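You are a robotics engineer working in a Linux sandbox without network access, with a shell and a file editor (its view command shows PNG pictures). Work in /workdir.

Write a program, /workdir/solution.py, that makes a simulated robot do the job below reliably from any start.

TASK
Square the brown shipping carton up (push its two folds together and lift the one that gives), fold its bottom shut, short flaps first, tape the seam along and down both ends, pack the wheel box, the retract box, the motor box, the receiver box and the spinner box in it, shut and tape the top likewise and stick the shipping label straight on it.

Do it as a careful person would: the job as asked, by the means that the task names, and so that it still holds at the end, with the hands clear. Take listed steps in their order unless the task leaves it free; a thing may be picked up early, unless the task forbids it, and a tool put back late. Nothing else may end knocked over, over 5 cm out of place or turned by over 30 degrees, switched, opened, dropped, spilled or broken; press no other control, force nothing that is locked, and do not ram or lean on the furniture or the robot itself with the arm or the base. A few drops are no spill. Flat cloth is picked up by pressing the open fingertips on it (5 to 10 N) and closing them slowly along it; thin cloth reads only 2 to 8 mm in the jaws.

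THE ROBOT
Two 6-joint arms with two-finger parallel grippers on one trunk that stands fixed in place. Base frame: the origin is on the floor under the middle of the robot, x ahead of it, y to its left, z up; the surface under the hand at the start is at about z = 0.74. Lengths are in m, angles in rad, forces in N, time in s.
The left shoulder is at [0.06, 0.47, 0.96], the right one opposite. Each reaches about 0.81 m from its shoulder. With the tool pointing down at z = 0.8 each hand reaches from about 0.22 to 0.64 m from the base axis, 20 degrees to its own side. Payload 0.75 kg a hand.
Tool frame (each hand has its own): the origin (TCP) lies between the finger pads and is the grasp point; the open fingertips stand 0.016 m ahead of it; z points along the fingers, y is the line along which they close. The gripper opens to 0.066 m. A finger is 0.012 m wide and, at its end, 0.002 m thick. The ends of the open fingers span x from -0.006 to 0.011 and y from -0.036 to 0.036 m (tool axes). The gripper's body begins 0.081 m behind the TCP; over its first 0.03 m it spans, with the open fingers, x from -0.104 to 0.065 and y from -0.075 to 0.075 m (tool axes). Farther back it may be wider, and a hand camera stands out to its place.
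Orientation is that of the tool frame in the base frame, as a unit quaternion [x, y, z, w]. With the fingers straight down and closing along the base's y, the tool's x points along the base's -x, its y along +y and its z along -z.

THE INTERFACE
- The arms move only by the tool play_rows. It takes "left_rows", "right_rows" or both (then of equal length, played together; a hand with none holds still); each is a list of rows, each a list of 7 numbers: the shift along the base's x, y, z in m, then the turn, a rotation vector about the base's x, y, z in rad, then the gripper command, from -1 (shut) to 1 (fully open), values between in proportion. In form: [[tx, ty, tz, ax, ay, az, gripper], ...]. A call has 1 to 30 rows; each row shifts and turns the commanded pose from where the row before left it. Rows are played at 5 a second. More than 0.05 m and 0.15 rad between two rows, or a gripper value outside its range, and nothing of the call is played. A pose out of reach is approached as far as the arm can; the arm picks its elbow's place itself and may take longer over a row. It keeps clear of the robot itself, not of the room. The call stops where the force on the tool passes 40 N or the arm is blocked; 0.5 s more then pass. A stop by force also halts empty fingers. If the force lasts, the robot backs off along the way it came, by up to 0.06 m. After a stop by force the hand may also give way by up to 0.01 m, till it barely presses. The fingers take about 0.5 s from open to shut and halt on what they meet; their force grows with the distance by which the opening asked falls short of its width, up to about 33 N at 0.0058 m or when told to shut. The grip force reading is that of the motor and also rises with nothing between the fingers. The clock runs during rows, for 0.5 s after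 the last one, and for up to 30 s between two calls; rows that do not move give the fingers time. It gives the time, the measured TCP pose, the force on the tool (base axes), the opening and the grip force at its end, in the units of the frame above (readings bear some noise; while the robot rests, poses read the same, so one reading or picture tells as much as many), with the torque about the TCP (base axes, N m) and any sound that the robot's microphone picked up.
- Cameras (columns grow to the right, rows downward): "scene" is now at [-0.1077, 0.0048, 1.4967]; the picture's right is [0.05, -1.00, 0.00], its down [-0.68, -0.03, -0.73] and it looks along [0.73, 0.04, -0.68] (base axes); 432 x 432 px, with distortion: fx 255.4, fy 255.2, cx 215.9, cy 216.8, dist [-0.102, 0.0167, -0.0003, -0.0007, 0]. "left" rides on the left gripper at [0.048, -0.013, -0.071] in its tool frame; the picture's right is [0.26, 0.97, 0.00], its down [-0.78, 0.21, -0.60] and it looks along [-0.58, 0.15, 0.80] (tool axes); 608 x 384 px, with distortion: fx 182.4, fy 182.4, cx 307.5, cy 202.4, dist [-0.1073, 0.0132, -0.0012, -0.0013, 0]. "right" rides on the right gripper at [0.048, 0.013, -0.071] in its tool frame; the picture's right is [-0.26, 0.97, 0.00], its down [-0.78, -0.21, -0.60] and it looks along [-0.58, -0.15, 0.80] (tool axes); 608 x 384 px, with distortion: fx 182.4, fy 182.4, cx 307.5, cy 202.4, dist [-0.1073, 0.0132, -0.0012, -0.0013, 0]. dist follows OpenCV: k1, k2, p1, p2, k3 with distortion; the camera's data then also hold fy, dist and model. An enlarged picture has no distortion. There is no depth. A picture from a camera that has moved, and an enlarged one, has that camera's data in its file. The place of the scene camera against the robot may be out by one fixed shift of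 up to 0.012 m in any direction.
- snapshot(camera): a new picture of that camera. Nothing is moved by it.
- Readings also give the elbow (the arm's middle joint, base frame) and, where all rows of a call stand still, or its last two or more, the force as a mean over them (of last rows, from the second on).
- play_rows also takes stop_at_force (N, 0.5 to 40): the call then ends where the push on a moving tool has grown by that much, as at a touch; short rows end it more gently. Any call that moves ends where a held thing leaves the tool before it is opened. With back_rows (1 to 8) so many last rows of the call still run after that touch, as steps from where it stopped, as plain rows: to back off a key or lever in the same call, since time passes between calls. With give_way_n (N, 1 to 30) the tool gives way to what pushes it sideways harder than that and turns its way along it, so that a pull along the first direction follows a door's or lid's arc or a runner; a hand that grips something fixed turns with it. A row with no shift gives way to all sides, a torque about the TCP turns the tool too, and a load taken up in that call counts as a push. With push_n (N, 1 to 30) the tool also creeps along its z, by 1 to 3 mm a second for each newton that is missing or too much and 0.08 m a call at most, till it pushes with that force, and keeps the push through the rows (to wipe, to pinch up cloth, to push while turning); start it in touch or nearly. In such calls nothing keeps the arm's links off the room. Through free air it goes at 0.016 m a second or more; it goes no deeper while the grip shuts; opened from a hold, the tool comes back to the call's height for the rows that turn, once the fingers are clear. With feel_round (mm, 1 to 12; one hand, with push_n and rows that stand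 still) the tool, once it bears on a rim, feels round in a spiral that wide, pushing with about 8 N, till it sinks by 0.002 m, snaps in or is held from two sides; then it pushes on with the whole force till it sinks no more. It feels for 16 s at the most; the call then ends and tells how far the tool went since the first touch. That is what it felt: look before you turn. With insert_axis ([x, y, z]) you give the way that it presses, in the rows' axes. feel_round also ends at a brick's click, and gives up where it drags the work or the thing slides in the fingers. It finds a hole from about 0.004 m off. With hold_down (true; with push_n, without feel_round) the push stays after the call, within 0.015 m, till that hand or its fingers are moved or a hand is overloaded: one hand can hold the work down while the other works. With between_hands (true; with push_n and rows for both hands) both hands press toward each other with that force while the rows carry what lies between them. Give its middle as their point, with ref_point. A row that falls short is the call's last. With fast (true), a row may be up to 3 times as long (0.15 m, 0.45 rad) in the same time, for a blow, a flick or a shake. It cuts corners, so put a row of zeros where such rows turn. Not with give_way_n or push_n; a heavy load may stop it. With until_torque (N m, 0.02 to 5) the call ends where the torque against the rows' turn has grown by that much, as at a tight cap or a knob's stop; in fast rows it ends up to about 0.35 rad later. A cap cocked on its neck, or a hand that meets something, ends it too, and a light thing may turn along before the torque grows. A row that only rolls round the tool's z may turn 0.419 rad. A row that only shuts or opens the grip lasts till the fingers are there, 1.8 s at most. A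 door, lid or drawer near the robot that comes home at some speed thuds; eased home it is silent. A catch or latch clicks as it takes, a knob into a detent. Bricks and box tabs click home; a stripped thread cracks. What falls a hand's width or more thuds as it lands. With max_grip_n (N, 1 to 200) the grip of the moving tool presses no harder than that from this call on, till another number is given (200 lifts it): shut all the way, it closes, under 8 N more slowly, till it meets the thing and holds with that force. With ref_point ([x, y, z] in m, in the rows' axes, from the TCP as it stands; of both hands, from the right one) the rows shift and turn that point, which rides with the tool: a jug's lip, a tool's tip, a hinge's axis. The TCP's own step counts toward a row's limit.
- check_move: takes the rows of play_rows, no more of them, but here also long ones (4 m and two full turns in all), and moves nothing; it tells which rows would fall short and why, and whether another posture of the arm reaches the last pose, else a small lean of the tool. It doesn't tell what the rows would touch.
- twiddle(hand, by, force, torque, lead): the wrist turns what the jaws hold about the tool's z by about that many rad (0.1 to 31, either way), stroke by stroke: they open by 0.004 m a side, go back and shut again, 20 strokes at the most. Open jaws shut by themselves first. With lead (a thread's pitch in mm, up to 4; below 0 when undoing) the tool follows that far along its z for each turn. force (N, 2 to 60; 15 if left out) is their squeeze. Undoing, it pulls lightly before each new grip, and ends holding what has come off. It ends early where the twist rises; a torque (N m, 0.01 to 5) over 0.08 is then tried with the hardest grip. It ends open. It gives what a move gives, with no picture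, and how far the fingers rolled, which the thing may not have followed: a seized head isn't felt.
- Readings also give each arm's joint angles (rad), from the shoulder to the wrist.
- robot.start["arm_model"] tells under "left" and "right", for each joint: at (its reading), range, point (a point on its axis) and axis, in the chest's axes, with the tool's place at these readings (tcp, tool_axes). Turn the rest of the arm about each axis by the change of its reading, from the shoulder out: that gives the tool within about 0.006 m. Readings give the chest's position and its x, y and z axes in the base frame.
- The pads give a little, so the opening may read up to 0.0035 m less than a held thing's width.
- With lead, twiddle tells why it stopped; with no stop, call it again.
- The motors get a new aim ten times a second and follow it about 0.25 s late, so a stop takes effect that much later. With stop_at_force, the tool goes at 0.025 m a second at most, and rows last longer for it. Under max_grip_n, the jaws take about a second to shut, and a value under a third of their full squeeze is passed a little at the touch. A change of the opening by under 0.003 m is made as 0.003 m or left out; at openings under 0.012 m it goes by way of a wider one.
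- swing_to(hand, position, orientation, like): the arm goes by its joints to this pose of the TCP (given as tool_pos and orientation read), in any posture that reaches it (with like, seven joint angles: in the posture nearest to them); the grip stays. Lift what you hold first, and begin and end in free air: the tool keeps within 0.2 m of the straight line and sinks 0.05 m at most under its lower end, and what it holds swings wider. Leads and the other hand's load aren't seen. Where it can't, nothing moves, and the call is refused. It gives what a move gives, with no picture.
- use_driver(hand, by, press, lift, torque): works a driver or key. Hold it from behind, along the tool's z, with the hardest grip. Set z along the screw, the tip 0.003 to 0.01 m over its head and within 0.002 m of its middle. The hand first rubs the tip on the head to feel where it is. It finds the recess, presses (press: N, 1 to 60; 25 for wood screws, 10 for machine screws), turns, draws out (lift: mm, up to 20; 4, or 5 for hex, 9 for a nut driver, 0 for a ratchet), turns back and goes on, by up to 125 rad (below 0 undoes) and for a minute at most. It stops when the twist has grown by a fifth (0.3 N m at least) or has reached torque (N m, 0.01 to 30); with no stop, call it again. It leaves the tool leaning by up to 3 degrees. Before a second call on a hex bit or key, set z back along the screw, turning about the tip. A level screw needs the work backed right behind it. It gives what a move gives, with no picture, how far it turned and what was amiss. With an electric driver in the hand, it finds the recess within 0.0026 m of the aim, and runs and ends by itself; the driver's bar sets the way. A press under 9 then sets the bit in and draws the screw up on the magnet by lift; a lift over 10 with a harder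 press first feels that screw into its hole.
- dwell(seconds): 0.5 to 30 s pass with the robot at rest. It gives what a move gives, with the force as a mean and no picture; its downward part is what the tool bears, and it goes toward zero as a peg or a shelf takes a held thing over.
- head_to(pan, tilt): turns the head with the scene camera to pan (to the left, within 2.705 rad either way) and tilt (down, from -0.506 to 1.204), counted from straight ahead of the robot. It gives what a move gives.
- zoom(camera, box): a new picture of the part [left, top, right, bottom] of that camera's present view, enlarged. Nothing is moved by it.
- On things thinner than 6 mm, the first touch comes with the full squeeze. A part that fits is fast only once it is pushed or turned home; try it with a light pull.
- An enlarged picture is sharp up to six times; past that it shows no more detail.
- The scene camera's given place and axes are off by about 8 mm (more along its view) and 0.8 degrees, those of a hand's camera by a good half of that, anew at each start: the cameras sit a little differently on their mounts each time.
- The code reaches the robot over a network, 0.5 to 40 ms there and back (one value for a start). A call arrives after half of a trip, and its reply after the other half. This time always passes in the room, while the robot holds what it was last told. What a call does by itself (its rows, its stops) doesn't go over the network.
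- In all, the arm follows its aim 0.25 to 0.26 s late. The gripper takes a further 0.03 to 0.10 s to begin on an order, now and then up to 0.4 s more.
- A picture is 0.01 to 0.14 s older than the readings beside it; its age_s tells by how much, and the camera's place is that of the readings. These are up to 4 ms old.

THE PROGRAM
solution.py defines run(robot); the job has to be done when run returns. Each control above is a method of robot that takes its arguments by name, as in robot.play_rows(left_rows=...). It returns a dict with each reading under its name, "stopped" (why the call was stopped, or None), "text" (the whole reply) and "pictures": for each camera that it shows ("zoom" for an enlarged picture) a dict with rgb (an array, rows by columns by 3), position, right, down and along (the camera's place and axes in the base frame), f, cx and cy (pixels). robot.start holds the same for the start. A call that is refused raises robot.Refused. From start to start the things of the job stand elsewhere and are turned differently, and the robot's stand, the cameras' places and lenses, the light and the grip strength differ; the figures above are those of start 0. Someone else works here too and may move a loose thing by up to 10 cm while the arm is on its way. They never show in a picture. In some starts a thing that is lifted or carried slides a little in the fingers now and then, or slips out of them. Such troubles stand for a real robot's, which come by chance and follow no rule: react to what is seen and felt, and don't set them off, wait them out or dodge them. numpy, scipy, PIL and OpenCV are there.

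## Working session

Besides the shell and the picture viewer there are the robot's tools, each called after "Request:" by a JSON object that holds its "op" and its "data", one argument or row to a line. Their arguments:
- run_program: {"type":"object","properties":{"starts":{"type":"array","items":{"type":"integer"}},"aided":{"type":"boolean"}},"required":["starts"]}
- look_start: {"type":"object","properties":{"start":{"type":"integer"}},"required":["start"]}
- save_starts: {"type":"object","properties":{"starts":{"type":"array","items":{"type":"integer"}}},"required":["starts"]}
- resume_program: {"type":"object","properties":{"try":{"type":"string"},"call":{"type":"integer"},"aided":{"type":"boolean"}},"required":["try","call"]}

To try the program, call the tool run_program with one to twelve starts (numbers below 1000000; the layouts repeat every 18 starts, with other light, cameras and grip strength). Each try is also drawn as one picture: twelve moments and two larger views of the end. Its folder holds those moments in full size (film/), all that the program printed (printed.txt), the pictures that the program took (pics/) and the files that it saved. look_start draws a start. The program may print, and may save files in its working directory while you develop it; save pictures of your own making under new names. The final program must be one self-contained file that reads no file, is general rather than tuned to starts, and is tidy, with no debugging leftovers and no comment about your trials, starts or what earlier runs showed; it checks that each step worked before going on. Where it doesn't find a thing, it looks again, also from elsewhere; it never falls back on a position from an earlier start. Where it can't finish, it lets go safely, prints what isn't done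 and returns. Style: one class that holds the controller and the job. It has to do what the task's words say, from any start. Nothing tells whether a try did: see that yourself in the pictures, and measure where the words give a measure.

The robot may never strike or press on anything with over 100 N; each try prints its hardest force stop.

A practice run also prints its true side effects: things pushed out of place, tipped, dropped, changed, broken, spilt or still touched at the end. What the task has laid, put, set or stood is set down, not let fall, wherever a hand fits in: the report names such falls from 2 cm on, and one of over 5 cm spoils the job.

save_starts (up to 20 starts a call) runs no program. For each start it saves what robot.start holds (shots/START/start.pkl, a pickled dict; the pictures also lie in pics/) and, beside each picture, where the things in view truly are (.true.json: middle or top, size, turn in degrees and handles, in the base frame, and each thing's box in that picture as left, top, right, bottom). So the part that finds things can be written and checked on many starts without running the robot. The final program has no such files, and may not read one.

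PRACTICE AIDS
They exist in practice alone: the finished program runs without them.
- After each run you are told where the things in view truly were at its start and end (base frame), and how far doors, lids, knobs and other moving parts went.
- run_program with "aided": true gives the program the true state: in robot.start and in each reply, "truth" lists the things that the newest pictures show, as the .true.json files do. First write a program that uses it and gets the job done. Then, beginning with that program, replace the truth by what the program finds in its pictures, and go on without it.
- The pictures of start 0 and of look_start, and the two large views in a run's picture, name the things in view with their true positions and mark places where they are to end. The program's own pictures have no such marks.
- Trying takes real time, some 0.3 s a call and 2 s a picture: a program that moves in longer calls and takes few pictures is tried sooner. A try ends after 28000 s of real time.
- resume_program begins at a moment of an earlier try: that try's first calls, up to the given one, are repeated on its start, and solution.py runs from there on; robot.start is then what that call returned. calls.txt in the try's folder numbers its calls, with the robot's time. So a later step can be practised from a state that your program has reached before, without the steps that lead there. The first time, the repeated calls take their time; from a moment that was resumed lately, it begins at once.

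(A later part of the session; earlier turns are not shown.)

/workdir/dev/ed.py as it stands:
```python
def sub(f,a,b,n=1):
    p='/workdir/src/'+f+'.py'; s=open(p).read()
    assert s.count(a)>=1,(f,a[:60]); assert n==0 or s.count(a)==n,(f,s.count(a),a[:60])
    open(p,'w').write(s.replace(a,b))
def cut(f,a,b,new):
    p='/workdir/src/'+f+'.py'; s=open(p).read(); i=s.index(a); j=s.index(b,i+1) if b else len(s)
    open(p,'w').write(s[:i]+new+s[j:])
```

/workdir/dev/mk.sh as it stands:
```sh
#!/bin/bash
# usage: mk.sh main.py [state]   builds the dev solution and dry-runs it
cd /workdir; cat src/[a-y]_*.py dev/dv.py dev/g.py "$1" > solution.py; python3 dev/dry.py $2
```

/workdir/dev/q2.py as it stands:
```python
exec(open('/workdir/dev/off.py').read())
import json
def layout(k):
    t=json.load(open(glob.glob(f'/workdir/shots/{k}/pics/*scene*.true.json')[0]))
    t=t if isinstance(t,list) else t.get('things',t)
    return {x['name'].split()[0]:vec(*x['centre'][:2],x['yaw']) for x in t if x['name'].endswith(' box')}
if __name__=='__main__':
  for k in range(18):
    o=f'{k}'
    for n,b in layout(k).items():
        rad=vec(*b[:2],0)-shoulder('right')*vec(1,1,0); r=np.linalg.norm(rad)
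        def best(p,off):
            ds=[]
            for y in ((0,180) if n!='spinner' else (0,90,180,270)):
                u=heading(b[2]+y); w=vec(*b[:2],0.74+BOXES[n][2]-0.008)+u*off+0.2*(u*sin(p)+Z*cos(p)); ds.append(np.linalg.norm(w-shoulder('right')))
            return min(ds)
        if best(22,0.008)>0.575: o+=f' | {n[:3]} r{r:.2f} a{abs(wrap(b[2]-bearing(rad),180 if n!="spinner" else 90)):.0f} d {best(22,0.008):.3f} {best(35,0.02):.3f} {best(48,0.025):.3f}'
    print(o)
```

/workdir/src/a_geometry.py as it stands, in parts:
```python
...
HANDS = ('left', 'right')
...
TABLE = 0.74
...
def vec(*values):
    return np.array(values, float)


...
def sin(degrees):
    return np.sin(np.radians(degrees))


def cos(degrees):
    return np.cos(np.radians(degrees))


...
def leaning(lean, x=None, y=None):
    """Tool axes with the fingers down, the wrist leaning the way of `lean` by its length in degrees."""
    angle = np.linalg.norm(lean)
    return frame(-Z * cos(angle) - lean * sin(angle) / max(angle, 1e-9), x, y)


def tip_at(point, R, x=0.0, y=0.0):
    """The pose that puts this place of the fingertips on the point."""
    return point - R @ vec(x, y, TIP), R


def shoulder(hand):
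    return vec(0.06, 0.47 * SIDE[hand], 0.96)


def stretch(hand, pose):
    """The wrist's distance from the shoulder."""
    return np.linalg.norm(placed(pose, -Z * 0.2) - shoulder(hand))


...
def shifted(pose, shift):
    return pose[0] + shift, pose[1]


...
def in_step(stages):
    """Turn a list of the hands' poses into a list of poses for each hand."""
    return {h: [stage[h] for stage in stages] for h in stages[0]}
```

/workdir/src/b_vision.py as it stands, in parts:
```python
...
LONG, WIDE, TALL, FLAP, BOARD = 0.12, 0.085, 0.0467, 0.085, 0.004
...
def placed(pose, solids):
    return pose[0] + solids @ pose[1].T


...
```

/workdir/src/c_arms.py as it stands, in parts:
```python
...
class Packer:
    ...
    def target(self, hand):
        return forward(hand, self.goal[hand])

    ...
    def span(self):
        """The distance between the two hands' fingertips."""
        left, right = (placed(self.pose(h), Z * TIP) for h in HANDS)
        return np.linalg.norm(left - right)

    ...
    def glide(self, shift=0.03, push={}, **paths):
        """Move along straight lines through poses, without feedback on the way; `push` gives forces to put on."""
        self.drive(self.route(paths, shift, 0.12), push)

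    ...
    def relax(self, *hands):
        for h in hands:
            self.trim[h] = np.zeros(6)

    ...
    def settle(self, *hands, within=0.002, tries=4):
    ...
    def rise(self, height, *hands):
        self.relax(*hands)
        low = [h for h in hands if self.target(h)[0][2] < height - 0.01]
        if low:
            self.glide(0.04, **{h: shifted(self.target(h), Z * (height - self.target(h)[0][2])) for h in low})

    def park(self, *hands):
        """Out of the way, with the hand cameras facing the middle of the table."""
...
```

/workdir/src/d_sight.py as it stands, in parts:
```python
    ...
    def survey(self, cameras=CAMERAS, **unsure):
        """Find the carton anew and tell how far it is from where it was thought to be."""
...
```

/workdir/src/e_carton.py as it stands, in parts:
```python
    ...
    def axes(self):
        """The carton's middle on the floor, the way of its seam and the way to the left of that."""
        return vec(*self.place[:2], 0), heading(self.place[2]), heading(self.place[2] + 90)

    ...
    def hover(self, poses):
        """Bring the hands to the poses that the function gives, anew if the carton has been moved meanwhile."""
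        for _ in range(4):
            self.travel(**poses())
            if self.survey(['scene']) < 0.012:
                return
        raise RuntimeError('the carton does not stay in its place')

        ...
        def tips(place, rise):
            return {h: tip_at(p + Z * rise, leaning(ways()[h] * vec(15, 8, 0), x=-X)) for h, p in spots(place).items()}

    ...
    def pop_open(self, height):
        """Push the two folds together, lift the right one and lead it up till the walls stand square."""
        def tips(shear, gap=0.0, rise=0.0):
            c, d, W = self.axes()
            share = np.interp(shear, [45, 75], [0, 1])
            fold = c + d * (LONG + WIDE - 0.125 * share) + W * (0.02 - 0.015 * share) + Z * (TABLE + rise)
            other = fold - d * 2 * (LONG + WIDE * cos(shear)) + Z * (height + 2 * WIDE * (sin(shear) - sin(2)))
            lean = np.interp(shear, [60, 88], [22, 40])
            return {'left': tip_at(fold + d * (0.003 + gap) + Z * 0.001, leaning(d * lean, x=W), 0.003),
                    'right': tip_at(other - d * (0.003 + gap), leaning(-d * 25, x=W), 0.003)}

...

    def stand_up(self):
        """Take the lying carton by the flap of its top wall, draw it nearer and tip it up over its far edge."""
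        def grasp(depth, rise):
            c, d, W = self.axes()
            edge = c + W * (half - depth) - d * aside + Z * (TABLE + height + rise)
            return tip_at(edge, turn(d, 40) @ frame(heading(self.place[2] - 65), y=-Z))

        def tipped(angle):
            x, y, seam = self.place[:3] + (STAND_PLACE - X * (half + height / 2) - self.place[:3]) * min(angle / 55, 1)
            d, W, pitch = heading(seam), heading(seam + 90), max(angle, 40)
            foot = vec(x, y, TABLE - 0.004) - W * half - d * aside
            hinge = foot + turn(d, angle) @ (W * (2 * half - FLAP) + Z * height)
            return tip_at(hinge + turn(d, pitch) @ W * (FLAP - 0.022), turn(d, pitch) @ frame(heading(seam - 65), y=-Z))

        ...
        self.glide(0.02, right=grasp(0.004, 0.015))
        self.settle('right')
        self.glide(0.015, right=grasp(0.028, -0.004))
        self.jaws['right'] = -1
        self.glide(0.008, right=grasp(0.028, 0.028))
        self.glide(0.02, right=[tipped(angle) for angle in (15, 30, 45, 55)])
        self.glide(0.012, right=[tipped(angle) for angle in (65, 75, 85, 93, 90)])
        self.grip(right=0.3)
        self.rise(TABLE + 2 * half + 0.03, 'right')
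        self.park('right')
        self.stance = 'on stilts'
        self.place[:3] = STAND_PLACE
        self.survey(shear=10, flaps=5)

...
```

```bash
cd /workdir; cat dev/lg.py; for i in 0 3; do python3 dev/lg.py 070_start$i 47 70; done
```

```text
exec(open('/workdir/src/a_geometry.py').read())
import pickle,sys,glob
run,a,b=sys.argv[1],int(sys.argv[2]),int(sys.argv[3])
st=sorted(glob.glob(f'/workdir/runs/{sys.argv[4] if len(sys.argv)>4 else run}/*.state'))
if st: bias=pickle.load(open(st[0],'rb'))['bias']
else:
    l=[l for l in open(f'/workdir/runs/{run}/printed.txt') if l.startswith('calib')][-1].split('|')
    bias={h:np.array(eval(l[i+1]))/1e3 for i,h in enumerate(HANDS)}
I=lambda v,k=1:','.join(f'{x*k:.0f}' for x in v)
for n,aim,goal,r in pickle.load(open(f'/workdir/runs/{run}/log2.pkl','rb')):
    if a<=n<=b:
        o=str(n)
        for h in HANDS:
            p,R=forward(h,np.delete(r[h+'_joint angles'],2)+bias[h]); g,G=forward(h,goal[h]); tip=p+R[:,2]*TIP
            o+=f" | {h[0]} {I(tip,1e3)} e {I(tip-g-G[:,2]*TIP,1e3)} r {I(np.degrees(rotvec_of(R@G.T)))} F {I(r[h+'_contact_force'])} g{r[h+'_finger_gap']*1e3:.0f}"
        print(o)
47 | l 443,241,757 e -3,-0,1 r -0,0,0 F 1,-1,3 g0 | r 411,-192,758 e -2,-2,-3 r 0,0,-1 F 2,0,3 g0
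48 | l 444,242,755 e -2,1,-1 r -0,0,1 F -4,1,2 g0 | r 410,-194,757 e -3,-4,-4 r -0,0,-0 F 0,-1,-4 g0
49 | l 447,240,758 e 2,-1,2 r -0,0,0 F -5,1,2 g0 | r 410,-189,760 e -2,1,-1 r 0,0,0 F 2,0,-5 g0
50 | l 449,240,759 e 3,-1,3 r -0,-0,-0 F 2,-0,1 g0 | r 412,-189,761 e -0,0,-0 r -0,0,0 F -2,-1,-1 g0
51 | l 443,241,755 e -3,0,-1 r -0,0,-0 F 4,-2,0 g0 | r 413,-189,761 e 0,0,0 r -0,-0,-0 F -2,-2,-2 g0
52 | l 440,238,739 e -5,1,-2 r -0,0,0 F -5,2,3 g0 | r 413,-186,748 e 0,0,2 r -0,-0,-0 F -6,-3,3 g0
53 | l 447,238,740 e 2,1,-1 r 0,-0,1 F -6,3,3 g0 | r 411,-186,745 e -1,-0,-1 r -0,0,0 F -5,-3,3 g0
54 | l 446,238,741 e 0,1,-0 r 0,0,0 F -1,0,-2 g0 | r 413,-184,747 e 1,2,1 r 0,0,-0 F -0,-1,0 g0
55 | l 446,238,741 e 0,1,-0 r 0,0,0 F 0,-0,-0 g0 | r 413,-184,747 e 0,2,1 r 0,0,0 F 5,4,-1 g0
56 | l 446,238,741 e 0,1,-0 r 0,0,0 F -0,-1,-0 g0 | r 413,-185,747 e 1,1,1 r -0,-0,0 F 4,2,0 g0
57 | l 445,229,743 e 0,-4,2 r -0,-0,-0 F -5,5,1 g0 | r 409,-181,744 e -4,1,-2 r -0,0,0 F -6,-8,4 g0
58 | l 445,229,743 e 0,-4,2 r -0,-0,-1 F -0,8,0 g0 | r 410,-181,744 e -3,1,-2 r -0,0,0 F -2,-10,-1 g0
59 | l 445,229,743 e 0,-4,2 r 0,-0,-1 F 0,12,2 g0 | r 411,-180,761 e -2,0,-6 r -1,0,0 F -1,-12,-6 g0
60 | l 444,229,743 e -1,-4,2 r 0,-0,-1 F 5,18,1 g0 | r 413,-177,772 e 0,1,-3 r -0,-0,0 F -3,-19,-4 g0
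61 | l 444,230,741 e -2,-3,0 r 0,-0,-1 F 3,19,1 g0 | r 416,-170,798 e 2,1,-0 r -0,-0,0 F -4,-21,-1 g0
62 | l 443,230,741 e -2,-3,0 r 0,0,-0 F -1,18,1 g0 | r 420,-153,836 e 5,5,8 r 1,-2,-0 F -3,-16,3 g0
63 | l 444,230,741 e -1,-3,-0 r 0,-0,-0 F -2,12,2 g0 | r 420,-125,867 e 3,7,7 r 1,-1,0 F -1,-8,1 g0
64 | l 444,165,739 e -4,-5,-2 r 0,0,-1 F -6,10,1 g0 | r 421,-146,896 e -1,14,9 r 1,-1,1 F 6,-0,4 g0
65 | l 443,100,739 e -7,-7,-2 r 0,-0,-1 F -6,8,2 g0 | r 426,-170,910 e -2,12,6 r 0,-1,1 F 6,1,1 g0
66 | l 447,105,739 e -3,-2,-2 r -0,1,0 F 1,6,1 g0 | r 431,-132,911 e -1,6,1 r -0,-0,0 F -10,-12,2 g0
67 | l 443,227,739 e -2,-6,-2 r -0,0,-0 F -1,0,-1 g0 | r 433,-109,909 e 17,42,71 r 7,-5,-2 F -1,-1,2 g0
47 | l 429,244,755 e -3,0,-1 r -0,0,0 F 1,-1,5 g0 | r 408,-190,760 e -5,-2,-1 r -0,1,-0 F 2,-0,4 g0
48 | l 429,244,755 e -4,0,-1 r -0,1,0 F -7,3,4 g0 | r 409,-189,758 e -4,-1,-3 r -0,1,-0 F -6,-3,2 g0
49 | l 431,244,756 e -1,1,-0 r 0,0,0 F -3,1,-0 g0 | r 414,-188,760 e -0,-0,-1 r -0,-0,0 F 0,-1,-4 g0
50 | l 431,244,741 e -2,4,0 r 0,0,-0 F -11,6,10 g0 | r 415,-185,745 e 1,-1,-1 r -0,0,0 F -6,-3,2 g0
51 | l 432,242,741 e -1,2,0 r -0,0,0 F -13,8,12 g0 | r 417,-182,746 e 3,2,0 r 0,-1,0 F 6,4,-4 g0
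52 | l 432,242,742 e -0,2,1 r -0,0,0 F -17,11,17 g0 | r 414,-184,744 e -0,-0,-2 r -0,0,-0 F 6,4,-6 g0
53 | l 434,241,742 e 1,1,1 r -0,0,0 F -14,12,20 g0 | r 415,-185,746 e 1,-1,0 r -0,0,-0 F 3,2,-5 g0
54 | l 434,241,742 e 1,2,1 r 0,0,0 F -14,13,16 g0 | r 415,-184,746 e 1,0,0 r 0,-0,0 F 2,1,-2 g0
55 | l 435,238,744 e 3,3,3 r -0,-0,0 F -2,0,0 g0 | r 414,-180,748 e -0,-0,2 r 0,-0,0 F 4,2,-0 g0
```

View /workdir/runs/070_start0/film.png

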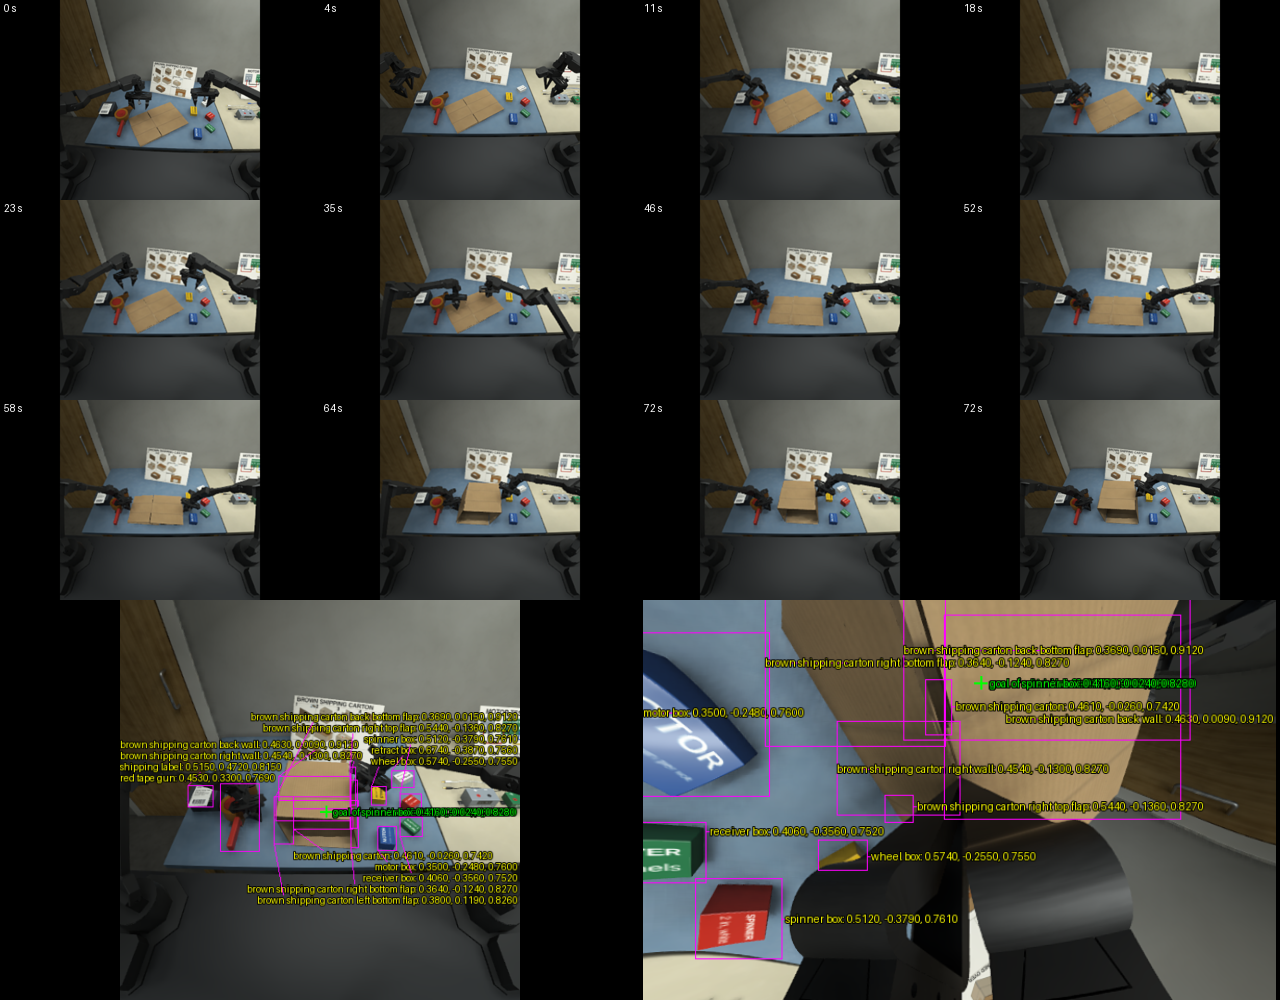

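```bash
cd /workdir; python3 dev/lg.py 070_start8 52 70;  python3 dev/lg.py 070_start12 52 70; cat src/b_vision.py | head -60; grep -n "def tip_at" -A8 src/a_geometry.py src/b_vision.py; grep -n "def leaning" -A6 src/*.py; grep -n "FRICTION\|STIFFNESS\|MAX_TRIM" src/a_geometry.py
```

```text
52 | l 432,234,742 e 4,-0,1 r 0,-1,0 F 4,-1,-0 g0 | r 422,-189,745 e -1,1,-1 r -0,0,0 F 3,1,-3 g0
53 | l 429,234,741 e 1,-0,0 r 0,-0,-0 F 3,-1,0 g0 | r 423,-189,746 e -0,1,-0 r 0,-0,0 F -0,-1,-2 g0
54 | l 427,233,741 e -1,-1,0 r -0,0,-0 F 3,-1,-0 g0 | r 424,-191,746 e 1,-1,-0 r 0,0,-0 F -3,-1,-2 g0
55 | l 423,226,739 e -5,-4,-2 r 0,0,-1 F -7,6,3 g0 | r 421,-183,747 e -2,2,1 r 0,-0,1 F -5,-6,4 g0
56 | l 424,227,739 e -4,-3,-2 r 0,0,-1 F -1,9,-0 g0 | r 423,-183,747 e -0,3,1 r 0,-0,1 F -6,-10,1 g0
57 | l 425,226,740 e -3,-4,-1 r -0,-0,-1 F 6,9,-0 g0 | r 423,-182,768 e -1,2,1 r 0,-0,0 F 5,-8,-6 g0
58 | l 423,226,740 e -5,-4,-1 r 0,0,-1 F 3,16,-1 g0 | r 425,-179,777 e 2,3,2 r 0,-0,0 F -0,-20,-3 g0
59 | l 423,226,740 e -5,-4,-1 r 0,0,-1 F -1,21,-3 g0 | r 427,-171,804 e 3,5,5 r 0,-1,1 F -1,-20,0 g0
60 | l 424,226,740 e -4,-4,-1 r 0,0,-1 F -3,17,1 g0 | r 425,-153,839 e 1,9,11 r 1,-2,1 F -1,-15,2 g0
61 | l 425,226,741 e -3,-4,-0 r -0,0,-1 F -1,9,1 g0 | r 424,-125,870 e 0,11,9 r 1,-1,1 F -0,-8,1 g0
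62 | l 431,168,738 e -4,0,-3 r 0,0,-0 F -10,14,8 g0 | r 428,-153,890 e -3,11,3 r 0,-1,1 F 3,-1,-2 g0
63 | l 435,152,739 e -6,47,-2 r 7,0,-1 F 3,-2,0 g0 | r 432,-164,896 e -7,21,-9 r -0,-1,1 F -4,-4,2 g0
52 | l 425,232,741 e -2,-1,0 r -0,0,-0 F -1,1,-2 g0 | r 424,-191,746 e -1,0,-0 r 0,0,0 F 4,2,-6 g0
53 | l 425,226,742 e -2,-2,1 r -0,-0,-0 F -6,6,3 g0 | r 423,-186,746 e -1,1,0 r -0,-0,0 F -6,-7,3 g0
54 | l 426,227,741 e -1,-2,0 r 0,-0,-0 F -4,11,3 g0 | r 424,-185,747 e -1,2,1 r 0,-0,1 F 5,-6,-0 g0
55 | l 424,226,742 e -3,-3,1 r -0,0,-1 F -3,12,2 g0 | r 423,-184,766 e -2,1,-1 r -0,0,0 F 1,-11,-6 g0
56 | l 424,227,741 e -3,-2,-0 r 0,0,-1 F -3,22,4 g0 | r 423,-183,775 e -1,1,-0 r -0,-0,0 F -1,-20,-3 g0
57 | l 425,227,741 e -2,-2,-0 r 0,-0,-1 F 4,19,-1 g0 | r 426,-174,804 e 1,3,6 r 0,-1,0 F -3,-21,0 g0
58 | l 425,227,741 e -2,-2,-0 r 0,-0,-1 F -1,18,-2 g0 | r 428,-156,839 e 4,7,11 r 1,-2,0 F -2,-17,3 g0
59 | l 425,227,742 e -2,-2,1 r 0,-0,-0 F -2,10,-2 g0 | r 428,-129,871 e 3,9,10 r 1,-1,-0 F 0,-8,1 g0
60 | l 429,162,740 e -5,-4,-1 r 0,-0,-1 F -8,14,1 g0 | r 429,-151,897 e -3,14,10 r 1,-1,1 F 4,-1,4 g0
61 | l 432,97,740 e -9,-6,-1 r 0,-0,-1 F -6,9,2 g0 | r 436,-174,910 e -4,13,6 r 0,-1,1 F 6,1,1 g0
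62 | l 435,99,741 e -6,-5,-0 r -0,1,-0 F 1,4,1 g0 | r 439,-138,912 e -0,4,2 r 0,-0,0 F -8,-9,-0 g0
63 | l 425,222,743 e -2,-6,2 r -0,-1,-1 F -0,-0,-1 g0 | r 438,-112,906 e 13,44,68 r 6,-6,-1 F -4,-1,-1 g0
# Carton: half its inner length, width and height, the flaps' length and the board's thickness.
LONG, WIDE, TALL, FLAP, BOARD = 0.12, 0.085, 0.0467, 0.085, 0.004
DIAGONAL = bearing(vec(LONG + BOARD, WIDE + BOARD))
BOXES = {'wheel': vec(0.085, 0.054, 0.03), 'retract': vec(0.08, 0.048, 0.032), 'motor': vec(0.075, 0.054, 0.04),
         'receiver': vec(0.066, 0.044, 0.024), 'spinner': vec(0.056, 0.054, 0.042)}
LABEL = vec(0.114, 0.076, 0.0004)
LABEL_LEVEL = TABLE + 0.075
LABEL_GRASP = tip_at(X * (0.014 - LABEL[0] / 2), turn(Z, -30) @ frame(X, y=Z))
ROLL = vec(-0.1085, 0.058, 0)
GUN_CENTRE, GUN_WEIGHT = vec(-0.12, 0.045, 0), 3.5
GUN_GRASP = tip_at(vec(-0.19, 0.0335, -0.016), leaning(-X * 42, x=X))
CARD_RGB = vec(0.6, 0.47, 0.32)

# Colours: hue and its spread in degrees, least and most saturation, least brightness.
COLOURS = {'warm': (31, 22, 0.2, 0.7, 0.2), 'carton': (31, 11, 0.3, 0.64, 0.08), 'tape': (34, 9, 0.62, 1.1, 0.12), 'gun': (3, 12, 0.45, 1.1, 0.12),
           'wheel': (48, 8, 0.55, 1.1, 0.2), 'retract': (40, 100, -1, 0.17, 0.27), 'motor': (219, 10, 0.48, 1.1, 0.08),
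           'receiver': (140, 30, 0.27, 1.1, 0.08), 'spinner': (3, 12, 0.45, 1.1, 0.12), 'label': (40, 100, -1, 0.17, 0.55)}
FINGERS = np.array([[[x, y * side, z] for xs, ys, z in (((-0.003, 0.009), (0.033, 0.035), 0.015),
                                                        ((-0.006, 0.0155), (0.033, 0.044), -0.013))
                     for x in xs for y in ys] for side in (-1, 1)])
CUBE = np.array([[i, j, k] for i in (-0.5, 0.5) for j in (-0.5, 0.5) for k in (-0.5, 0.5)])


def block(middle, *edges):
    return middle + CUBE @ np.array(edges)


def slab(start, end, rise, thickness):
    """A board that stands on the line from start to end."""
    return block((start + end + rise + thickness) / 2, end - start, rise, thickness)


def disc(middle, radius, height):
    return np.array([middle + heading(a) * radius + Z * height * k for a in range(0, 360, 15) for k in (-0.5, 0.5)])


def placed(pose, solids):
    return pose[0] + solids @ pose[1].T


def flat_pose(x, y, yaw, z):
    return vec(x, y, z), turn(Z, yaw)


def gun_layers():
    """The tape gun's coloured parts: origin in the roller, z along it, the handle towards -x."""
    handle = np.tile(block(vec(-0.2355, 0.0335, 0), X * 0.121, Y * 0.022, Z * 0.028), (6, 1))
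    ribbon = np.tile(slab(vec(-0.06, 0.085, -0.024), vec(-0.006, -0.008, -0.024), Z * 0.048, X * 0.001), (6, 1))
    return [(np.array([handle, disc(ROLL + Z * 0.025, 0.038, 0.001)]), ['gun']),
            (np.array([handle, disc(ROLL, 0.055, 0.048), ribbon]), ['gun', 'tape'])]


def box_layers(name):
    return [(CUBE[None] * BOXES[name], [name])]


def label_solids(droop):
    """The label in three parts, hanging from its -x end."""
    parts = [turn(Y, droop * k) @ X * LABEL[0] / 3 for k in (0, 1, 1.3)]
    ends = np.cumsum([-X * LABEL[0] / 2] + parts, axis=0)
src/a_geometry.py:76:def tip_at(point, R, x=0.0, y=0.0):
src/a_geometry.py-77-    """The pose that puts this place of the fingertips on the point."""
src/a_geometry.py-78-    return point - R @ vec(x, y, TIP), R
src/a_geometry.py-79-
src/a_geometry.py-80-
src/a_geometry.py-81-def shoulder(hand):
src/a_geometry.py-82-    return vec(0.06, 0.47 * SIDE[hand], 0.96)
src/a_geometry.py-83-
src/a_geometry.py-84-
src/a_geometry.py:70:def leaning(lean, x=None, y=None):
src/a_geometry.py-71-    """Tool axes with the fingers down, the wrist leaning the way of `lean` by its length in degrees."""
src/a_geometry.py-72-    angle = np.linalg.norm(lean)
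src/a_geometry.py-73-    return frame(-Z * cos(angle) - lean * sin(angle) / max(angle, 1e-9), x, y)
src/a_geometry.py-74-
src/a_geometry.py-75-
src/a_geometry.py-76-def tip_at(point, R, x=0.0, y=0.0):
16:STIFFNESS = np.array([50.0, 250.0, 240.0, 70.0, 40.0, 10.0])
17:FRICTION = np.array([0.002, 0.012, 0.006, 0.004, 0.005, 0.004])
18:MAX_TRIM = np.array([0.16, 0.07, 0.05, 0.08, 0.12, 0.25])
```

```bash
cd /workdir; cat dev/ed.py; cat > /tmp/e.py <<'EOF'
exec(open('/workdir/dev/ed.py').read())
cut('e_carton.py',"        def tips(shear, gap=0.0, rise=0.0):\n            c, d, W = self.axes()\n            share","    def stand_up",'''        def tips(shear, share=0.0, gap=0.0, rise=0.0):
            c, d, W = self.axes()
            fold = c + d * (LONG + WIDE - 0.11 * share) + W * (0.02 - 0.015 * share) + Z * (TABLE + rise)
            other = fold - d * 2 * (LONG + WIDE * cos(shear)) + Z * (height + 2 * WIDE * (sin(shear) - sin(2)))
            lean, clear = np.interp(shear, [50, 88], [10, 42]), np.interp(shear, [45, 58], [0.002, 0.005])
            return {'left': tip_at(fold + d * (0.003 + gap) + Z * clear, leaning(d * lean, x=W), 0.003),
                    'right': tip_at(other - d * (0.003 + gap), leaning(-d * 25, x=W), 0.003)}

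        def squeeze(force, lift, *shears, share=0.0):
            d = self.axes()[1]
            push = {'left': -d * force, 'right': d * force + Z * lift}
            self.glide(0.011, push, **in_step([tips(shear, share) for shear in shears]))

        self.jaws.update(left=-1, right=-1)
        self.hover(lambda: tips(2, 0, 0.008, 0.07))
        self.glide(0.02, **tips(2, 0, 0.008, 0.015))
        self.settle(*HANDS)
        self.glide(0.008, **in_step([tips(2, 0, 0.008), tips(2, 0, 0.004)]))
        self.settle(*HANDS, within=0.0015, tries=2)
        squeeze(3, 0, 2)
        squeeze(7, 0, 2)
        flat, end = self.span(), (2, 0)
        if flat > 2 * (LONG + WIDE) - 0.009:
            for shear, force in ((9, 9), (12, 15), (20, 15), (31, 12)):
                squeeze(force, 2, shear)
            if flat - 0.06 < self.span() < flat - 0.007:
                for shear, force, share in ((45, 8, 0), (58, 6, 0), (58, 5, 1), (75, 5, 1), (90, 4.5, 1)):
                    squeeze(force, 1, shear, share=share)
                squeeze(1.5, 0, 75, 60, 45, share=1)
                end = 45, 1
                self.place += np.r_[-self.axes()[1][:2] * 0.085, 0, 40]
            else:
                squeeze(4, 0, 15, 2)
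        self.relax(*HANDS)
        self.glide(0.02, **tips(*end, 0.015, 0.03))
        self.rise(0.95, *HANDS)
        self.park(*HANDS)
        self.survey(shear=20)

''')
EOF
grep -n "def carton_pose" -A14 src/b_vision.py; grep -n "def carton_solids" -A24 src/b_vision.py
```

```text
def sub(f,a,b,n=1):
    p='/workdir/src/'+f+'.py'; s=open(p).read()
    assert s.count(a)>=1,(f,a[:60]); assert n==0 or s.count(a)==n,(f,s.count(a),a[:60])
    open(p,'w').write(s.replace(a,b))
def cut(f,a,b,new):
    p='/workdir/src/'+f+'.py'; s=open(p).read(); i=s.index(a); j=s.index(b,i+1) if b else len(s)
    open(p,'w').write(s[:i]+new+s[j:])
80:def carton_pose(stance, x, y, seam, shear):
81-    """Lying, its upper flaps point to the left of the way `seam`; on stilts, it stands on its lower flaps."""
82-    if stance == 'lying':
83-        return vec(x, y, TABLE + BOARD + WIDE * sin(shear)), turn(Z, seam) @ turn(X, -90)
84-    return vec(x, y, TABLE + TALL + BOARD + (FLAP if stance == 'on stilts' else BOARD)), turn(Z, seam)
85-
86-
87-def make_view(picture, gain):
88-    rgb, f = picture['rgb'], vec(picture['f'], picture.get('fy', picture['f']))
89-    centre = vec(picture['cx'], picture['cy'])
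90-    if picture.get('dist') is not None:
91-        rgb = cv2.undistort(rgb, np.array([[f[0], 0, centre[0]], [0, f[1], centre[1]], Z]), np.array(picture['dist']))
92-    axes = np.column_stack([picture['right'], picture['down'], picture['along']])
93-    return tinted({'rgb': cv2.GaussianBlur(rgb.astype(np.float32) / 255, (0, 0), 0.7), 'f': f, 'centre': centre,
94-                   'pose': (np.array(picture['position']), axes)}, gain)
64:def carton_solids(shear, upper, lower):
65-    """Walls and flaps, x along the seam and z along the tube. Flaps go right, far, left, near; 90 is shut."""
66-    across = heading(shear) * WIDE
67-    corners = [-X * LONG - across, X * LONG - across, X * LONG + across, -X * LONG + across]
68-    solids = []
69-    for i, (a, b) in enumerate(zip(corners, corners[1:] + corners[:1])):
70-        along = unit(b - a)
71-        out = np.cross(along, Z)
72-        solids.append(slab(a - Z * TALL, b - Z * TALL, 2 * TALL * Z, out * BOARD))
73-        for up, angle in ((Z, upper[i]), (-Z, lower[i])):
74-            hinge = up * (TALL + BOARD * (i % 2 == 0))
75-            solids.append(slab(a + hinge + along * 0.003, b + hinge - along * 0.003,
76-                               FLAP * (up * cos(angle) - out * sin(angle)), BOARD * (out * cos(angle) + up * sin(angle))))
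77-    return np.array(solids)
78-
79-
80-def carton_pose(stance, x, y, seam, shear):
81-    """Lying, its upper flaps point to the left of the way `seam`; on stilts, it stands on its lower flaps."""
82-    if stance == 'lying':
83-        return vec(x, y, TABLE + BOARD + WIDE * sin(shear)), turn(Z, seam) @ turn(X, -90)
84-    return vec(x, y, TABLE + TALL + BOARD + (FLAP if stance == 'on stilts' else BOARD)), turn(Z, seam)
85-
86-
87-def make_view(picture, gain):
88-    rgb, f = picture['rgb'], vec(picture['f'], picture.get('fy', picture['f']))
```

```bash
cd /workdir; sed -i "s/'e_carton.py'/'e_carton'/" /tmp/e.py; python3 /tmp/e.py; bash dev/mk.sh dev/m8.py | tail -1
```

```text
dry ok 70
```

```bash
cd /workdir; cat dev/dry.py | tail -22; python3 dev/dry.py | tail
```

```text
        m.r[h+'_joint angles']=list(np.insert(q2,2,0)); m.r[h+'_tool_pos']=list(p); m.r[h+'_orientation']=list(Rot.from_matrix(R).as_quat())
    def check(m):
        Q={h:base.armpts(h,np.delete(m.r[h+'_joint angles'],2)+(d0.get('bias') or {h:0})[h],m.r[h+'_finger_gap']) for h in('left','right')}
        d=cKDTree(Q['left']).query(Q['right'])[0].min()
        if d<0.025 and (m.worst[0]>d+0.005 or m.worst[1]<m.n-3): P('DRY near',m.n,round(d,3)); m.worst=(d,m.n)
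    def play_rows(m,**k):
        for i in range(30):
            for h,r in [(h,k[h+'_rows'][i]) for h in('left','right') if len(k.get(h+'_rows',[]))>i]:
                if np.linalg.norm(r[:3])>0.05 or np.linalg.norm(r[3:6])>0.15: P('DRY long row',m.n,h,np.round(r,3))
                m.put(h,m.aim[h][0]+r[:3],Rot.from_rotvec(r[3:6]).as_matrix()@m.aim[h][1])
                m.r[h+'_finger_gap']=max(0.004,(r[6]+1)*0.033)
                m.check()
        return m.rep()
    def swing_to(m,hand,position,orientation,like): m.put(hand,np.array(position),Rot.from_quat(orientation).as_matrix(),np.delete(like,2)); return m.rep()
    def snapshot(m,camera): return dict(m.rep(),pictures={camera:m.pics[camera]})
    def zoom(m,camera,box): return dict(m.rep(),pictures={'zoom':m.pics[camera]})
    def __getattr__(m,n): return lambda **k:m.rep()
import builtins; P=builtins.print
builtins.print=lambda *a,**k: P(*a,**k) if a and str(a[0]).startswith('DRY') else None
m=Mock(sys.argv[1] if len(sys.argv)>1 else None); G['main'].__globals__['learn_off']=True
G['Packer'].learn_load=lambda s,h:None
G['run'](m); P('dry ok',m.n)
    self.drive(self.route(paths, shift, 0.12), push)
               ~~~~~~~~~~^^^^^^^^^^^^^^^^^^^^
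  File "/workdir/solution.py", line 473, in route
    out[h] += [self.solve(h, between(here[h], there[h], (k + 1) / count)) for k in range(count)]
               ~~~~~~~~~~^^^^^^^^^^^^^^^^^^^^^^^^^^^^^^^^^^^^^^^^^^^^^^^^
  File "/workdir/solution.py", line 433, in solve
    raise RuntimeError(f'the {hand} hand cannot reach {pose[0].round(3)}')
RuntimeError: the right hand cannot reach [ 0.45  -0.002  1.041]

dry ok 70
```

```bash
cd /workdir; python3 dev/dry.py | head -14 | cut -c1-160
```

```text
DRY se(TABLE + 2 * half + 0.03, 'right')
    ~~~~~~~~~^^^^^^^^^^^^^^^^^^^^^^^^^^^^^^^^^^
  File "/workdir/solution.py", line 546, in rise
    self.glide(0.04, **{h: shifted(self.target(h), Z * (height - self.target(h)[0][2])) for h in low})
    ~~~~~~~~~~^^^^^^^^^^^^^^^^^^^^^^^^^^^^^^^^^^^^^^^^^^^^^^^^^^^^^^^^^^^^^^^^^^^^^^^^^^^^^^^^^^^^^^^^
  File "/workdir/solution.py", line 479, in glide
    self.drive(self.route(paths, shift, 0.12), push)
               ~~~~~~~~~~^^^^^^^^^^^^^^^^^^^^
  File "/workdir/solution.py", line 473, in route
    out[h] += [self.solve(h, between(here[h], there[h], (k + 1) / count)) for k in range(count)]
               ~~~~~~~~~~^^^^^^^^^^^^^^^^^^^^^^^^^^^^^^^^^^^^^^^^^^^^^^^^
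  File "/workdir/solution.py", line 433, in solve
    raise RuntimeError(f'the {hand} hand cannot reach {pose[0].round(3)}')
RuntimeError: the right hand cannot reach [ 0.45  -0.002  1.041]
```

```bash
cd /workdir; sed -n 84,156p src/a_geometry.py
```

```text
def stretch(hand, pose):
    """The wrist's distance from the shoulder."""
    return np.linalg.norm(placed(pose, -Z * 0.2) - shoulder(hand))


def forward(hand, q):
    s = -SIDE[hand]
    R = spin(Z * s * q[0]) @ spin(Y * q[1])
    p = shoulder(hand) + R @ vec(0.0596, 0, 0.3)
    R = R @ spin(Y * q[2])
    p = p + R[:, 2] * 0.3
    R = R @ spin(Z * s * q[3]) @ spin(Y * q[4]) @ spin(Z * s * q[5])
    return p + R[:, 2] * 0.2, R


def inverse(hand, pose):
    """Joint angles for a pose, with the wrist bent down; None if out of reach."""
    p, R = pose
    s, upper, kink = -SIDE[hand], np.hypot(0.0596, 0.3), np.arctan2(0.0596, 0.3)
    w = p - R[:, 2] * 0.2 - shoulder(hand)
    d = np.linalg.norm(w)
    if not 0.05 < d < upper + 0.2995:
        return None
    q0 = np.arctan2(w[1], w[0])
    q1 = np.arctan2(np.hypot(w[0], w[1]), w[2]) - np.arccos((upper**2 + d * d - 0.09) / (2 * upper * d)) - kink
    q2 = np.pi - np.arccos((upper**2 + 0.09 - d * d) / (0.6 * upper)) + kink
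    M = (spin(Z * q0) @ spin(Y * (q1 + q2))).T @ R
    q = vec(s * q0, q1, q2, s * np.arctan2(M[1, 2], M[0, 2]),
            np.arccos(np.clip(M[2, 2], -1, 1)), s * np.arctan2(M[2, 1], -M[2, 0]))
    return q if np.all(q > LOW + 0.02) and np.all(q < HIGH - 0.02) else None


def offset(a, b):
    """Shift and turn from pose a to pose b."""
    return np.r_[b[0] - a[0], rotvec_of(b[1] @ a[1].T)]


def jacobian(hand, q):
    here = forward(hand, q)
    return np.column_stack([offset(here, forward(hand, q + d)) for d in np.eye(6) * 1e-4]) * 1e4


def between(a, b, t):
    d = offset(a, b) * t
    return a[0] + d[:3], spin(d[3:]) @ a[1]


def steps(a, b, shift, angle):
    d = offset(a, b)
    return max(1, int(np.ceil(max(np.linalg.norm(d[:3]) / shift, np.linalg.norm(d[3:]) / angle))))


def shifted(pose, shift):
    return pose[0] + shift, pose[1]


def compose(a, b):
    return a[0] + a[1] @ b[0], a[1] @ b[1]


def invert(pose):
    return -pose[1].T @ pose[0], pose[1].T


def nudged(pose, change):
    """The pose shifted and turned in its own axes."""
    return compose(pose, (change[:3], spin(change[3:6])))


def in_step(stages):
    """Turn a list of the hands' poses into a list of poses for each hand."""
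    return {h: [stage[h] for stage in stages] for h in stages[0]}
```

```bash
cd /workdir; cat > /tmp/e.py <<'EOF'
exec(open('/workdir/dev/ed.py').read())
sub('e_carton',"        self.rise(TABLE + 2 * half + 0.03, 'right')\n","        self.glide(right=shifted(tipped(90), tipped(90)[1] @ Z * -0.05))\n")
sub('a_geometry',"def forward(hand, q):",'''def within_reach(hand, pose):
    """The pose, drawn level towards the shoulder as far as need be."""
    home = (shoulder(hand) - placed(pose, -Z * 0.2)) * vec(1, 1, 0)
    return next(p for p in (shifted(pose, home * t) for t in np.linspace(0, 1, 100)) if stretch(hand, p) < 0.595)


def forward(hand, q):''')
sub('c_arms',"{h: shifted(self.target(h), Z * (height - self.target(h)[0][2])) for h in low}","{h: within_reach(h, shifted(self.target(h), Z * (height - self.target(h)[0][2]))) for h in low}")
EOF
python3 /tmp/e.py;  bash dev/mk.sh dev/m8.py | tail -1
```

```text
dry ok 485
```

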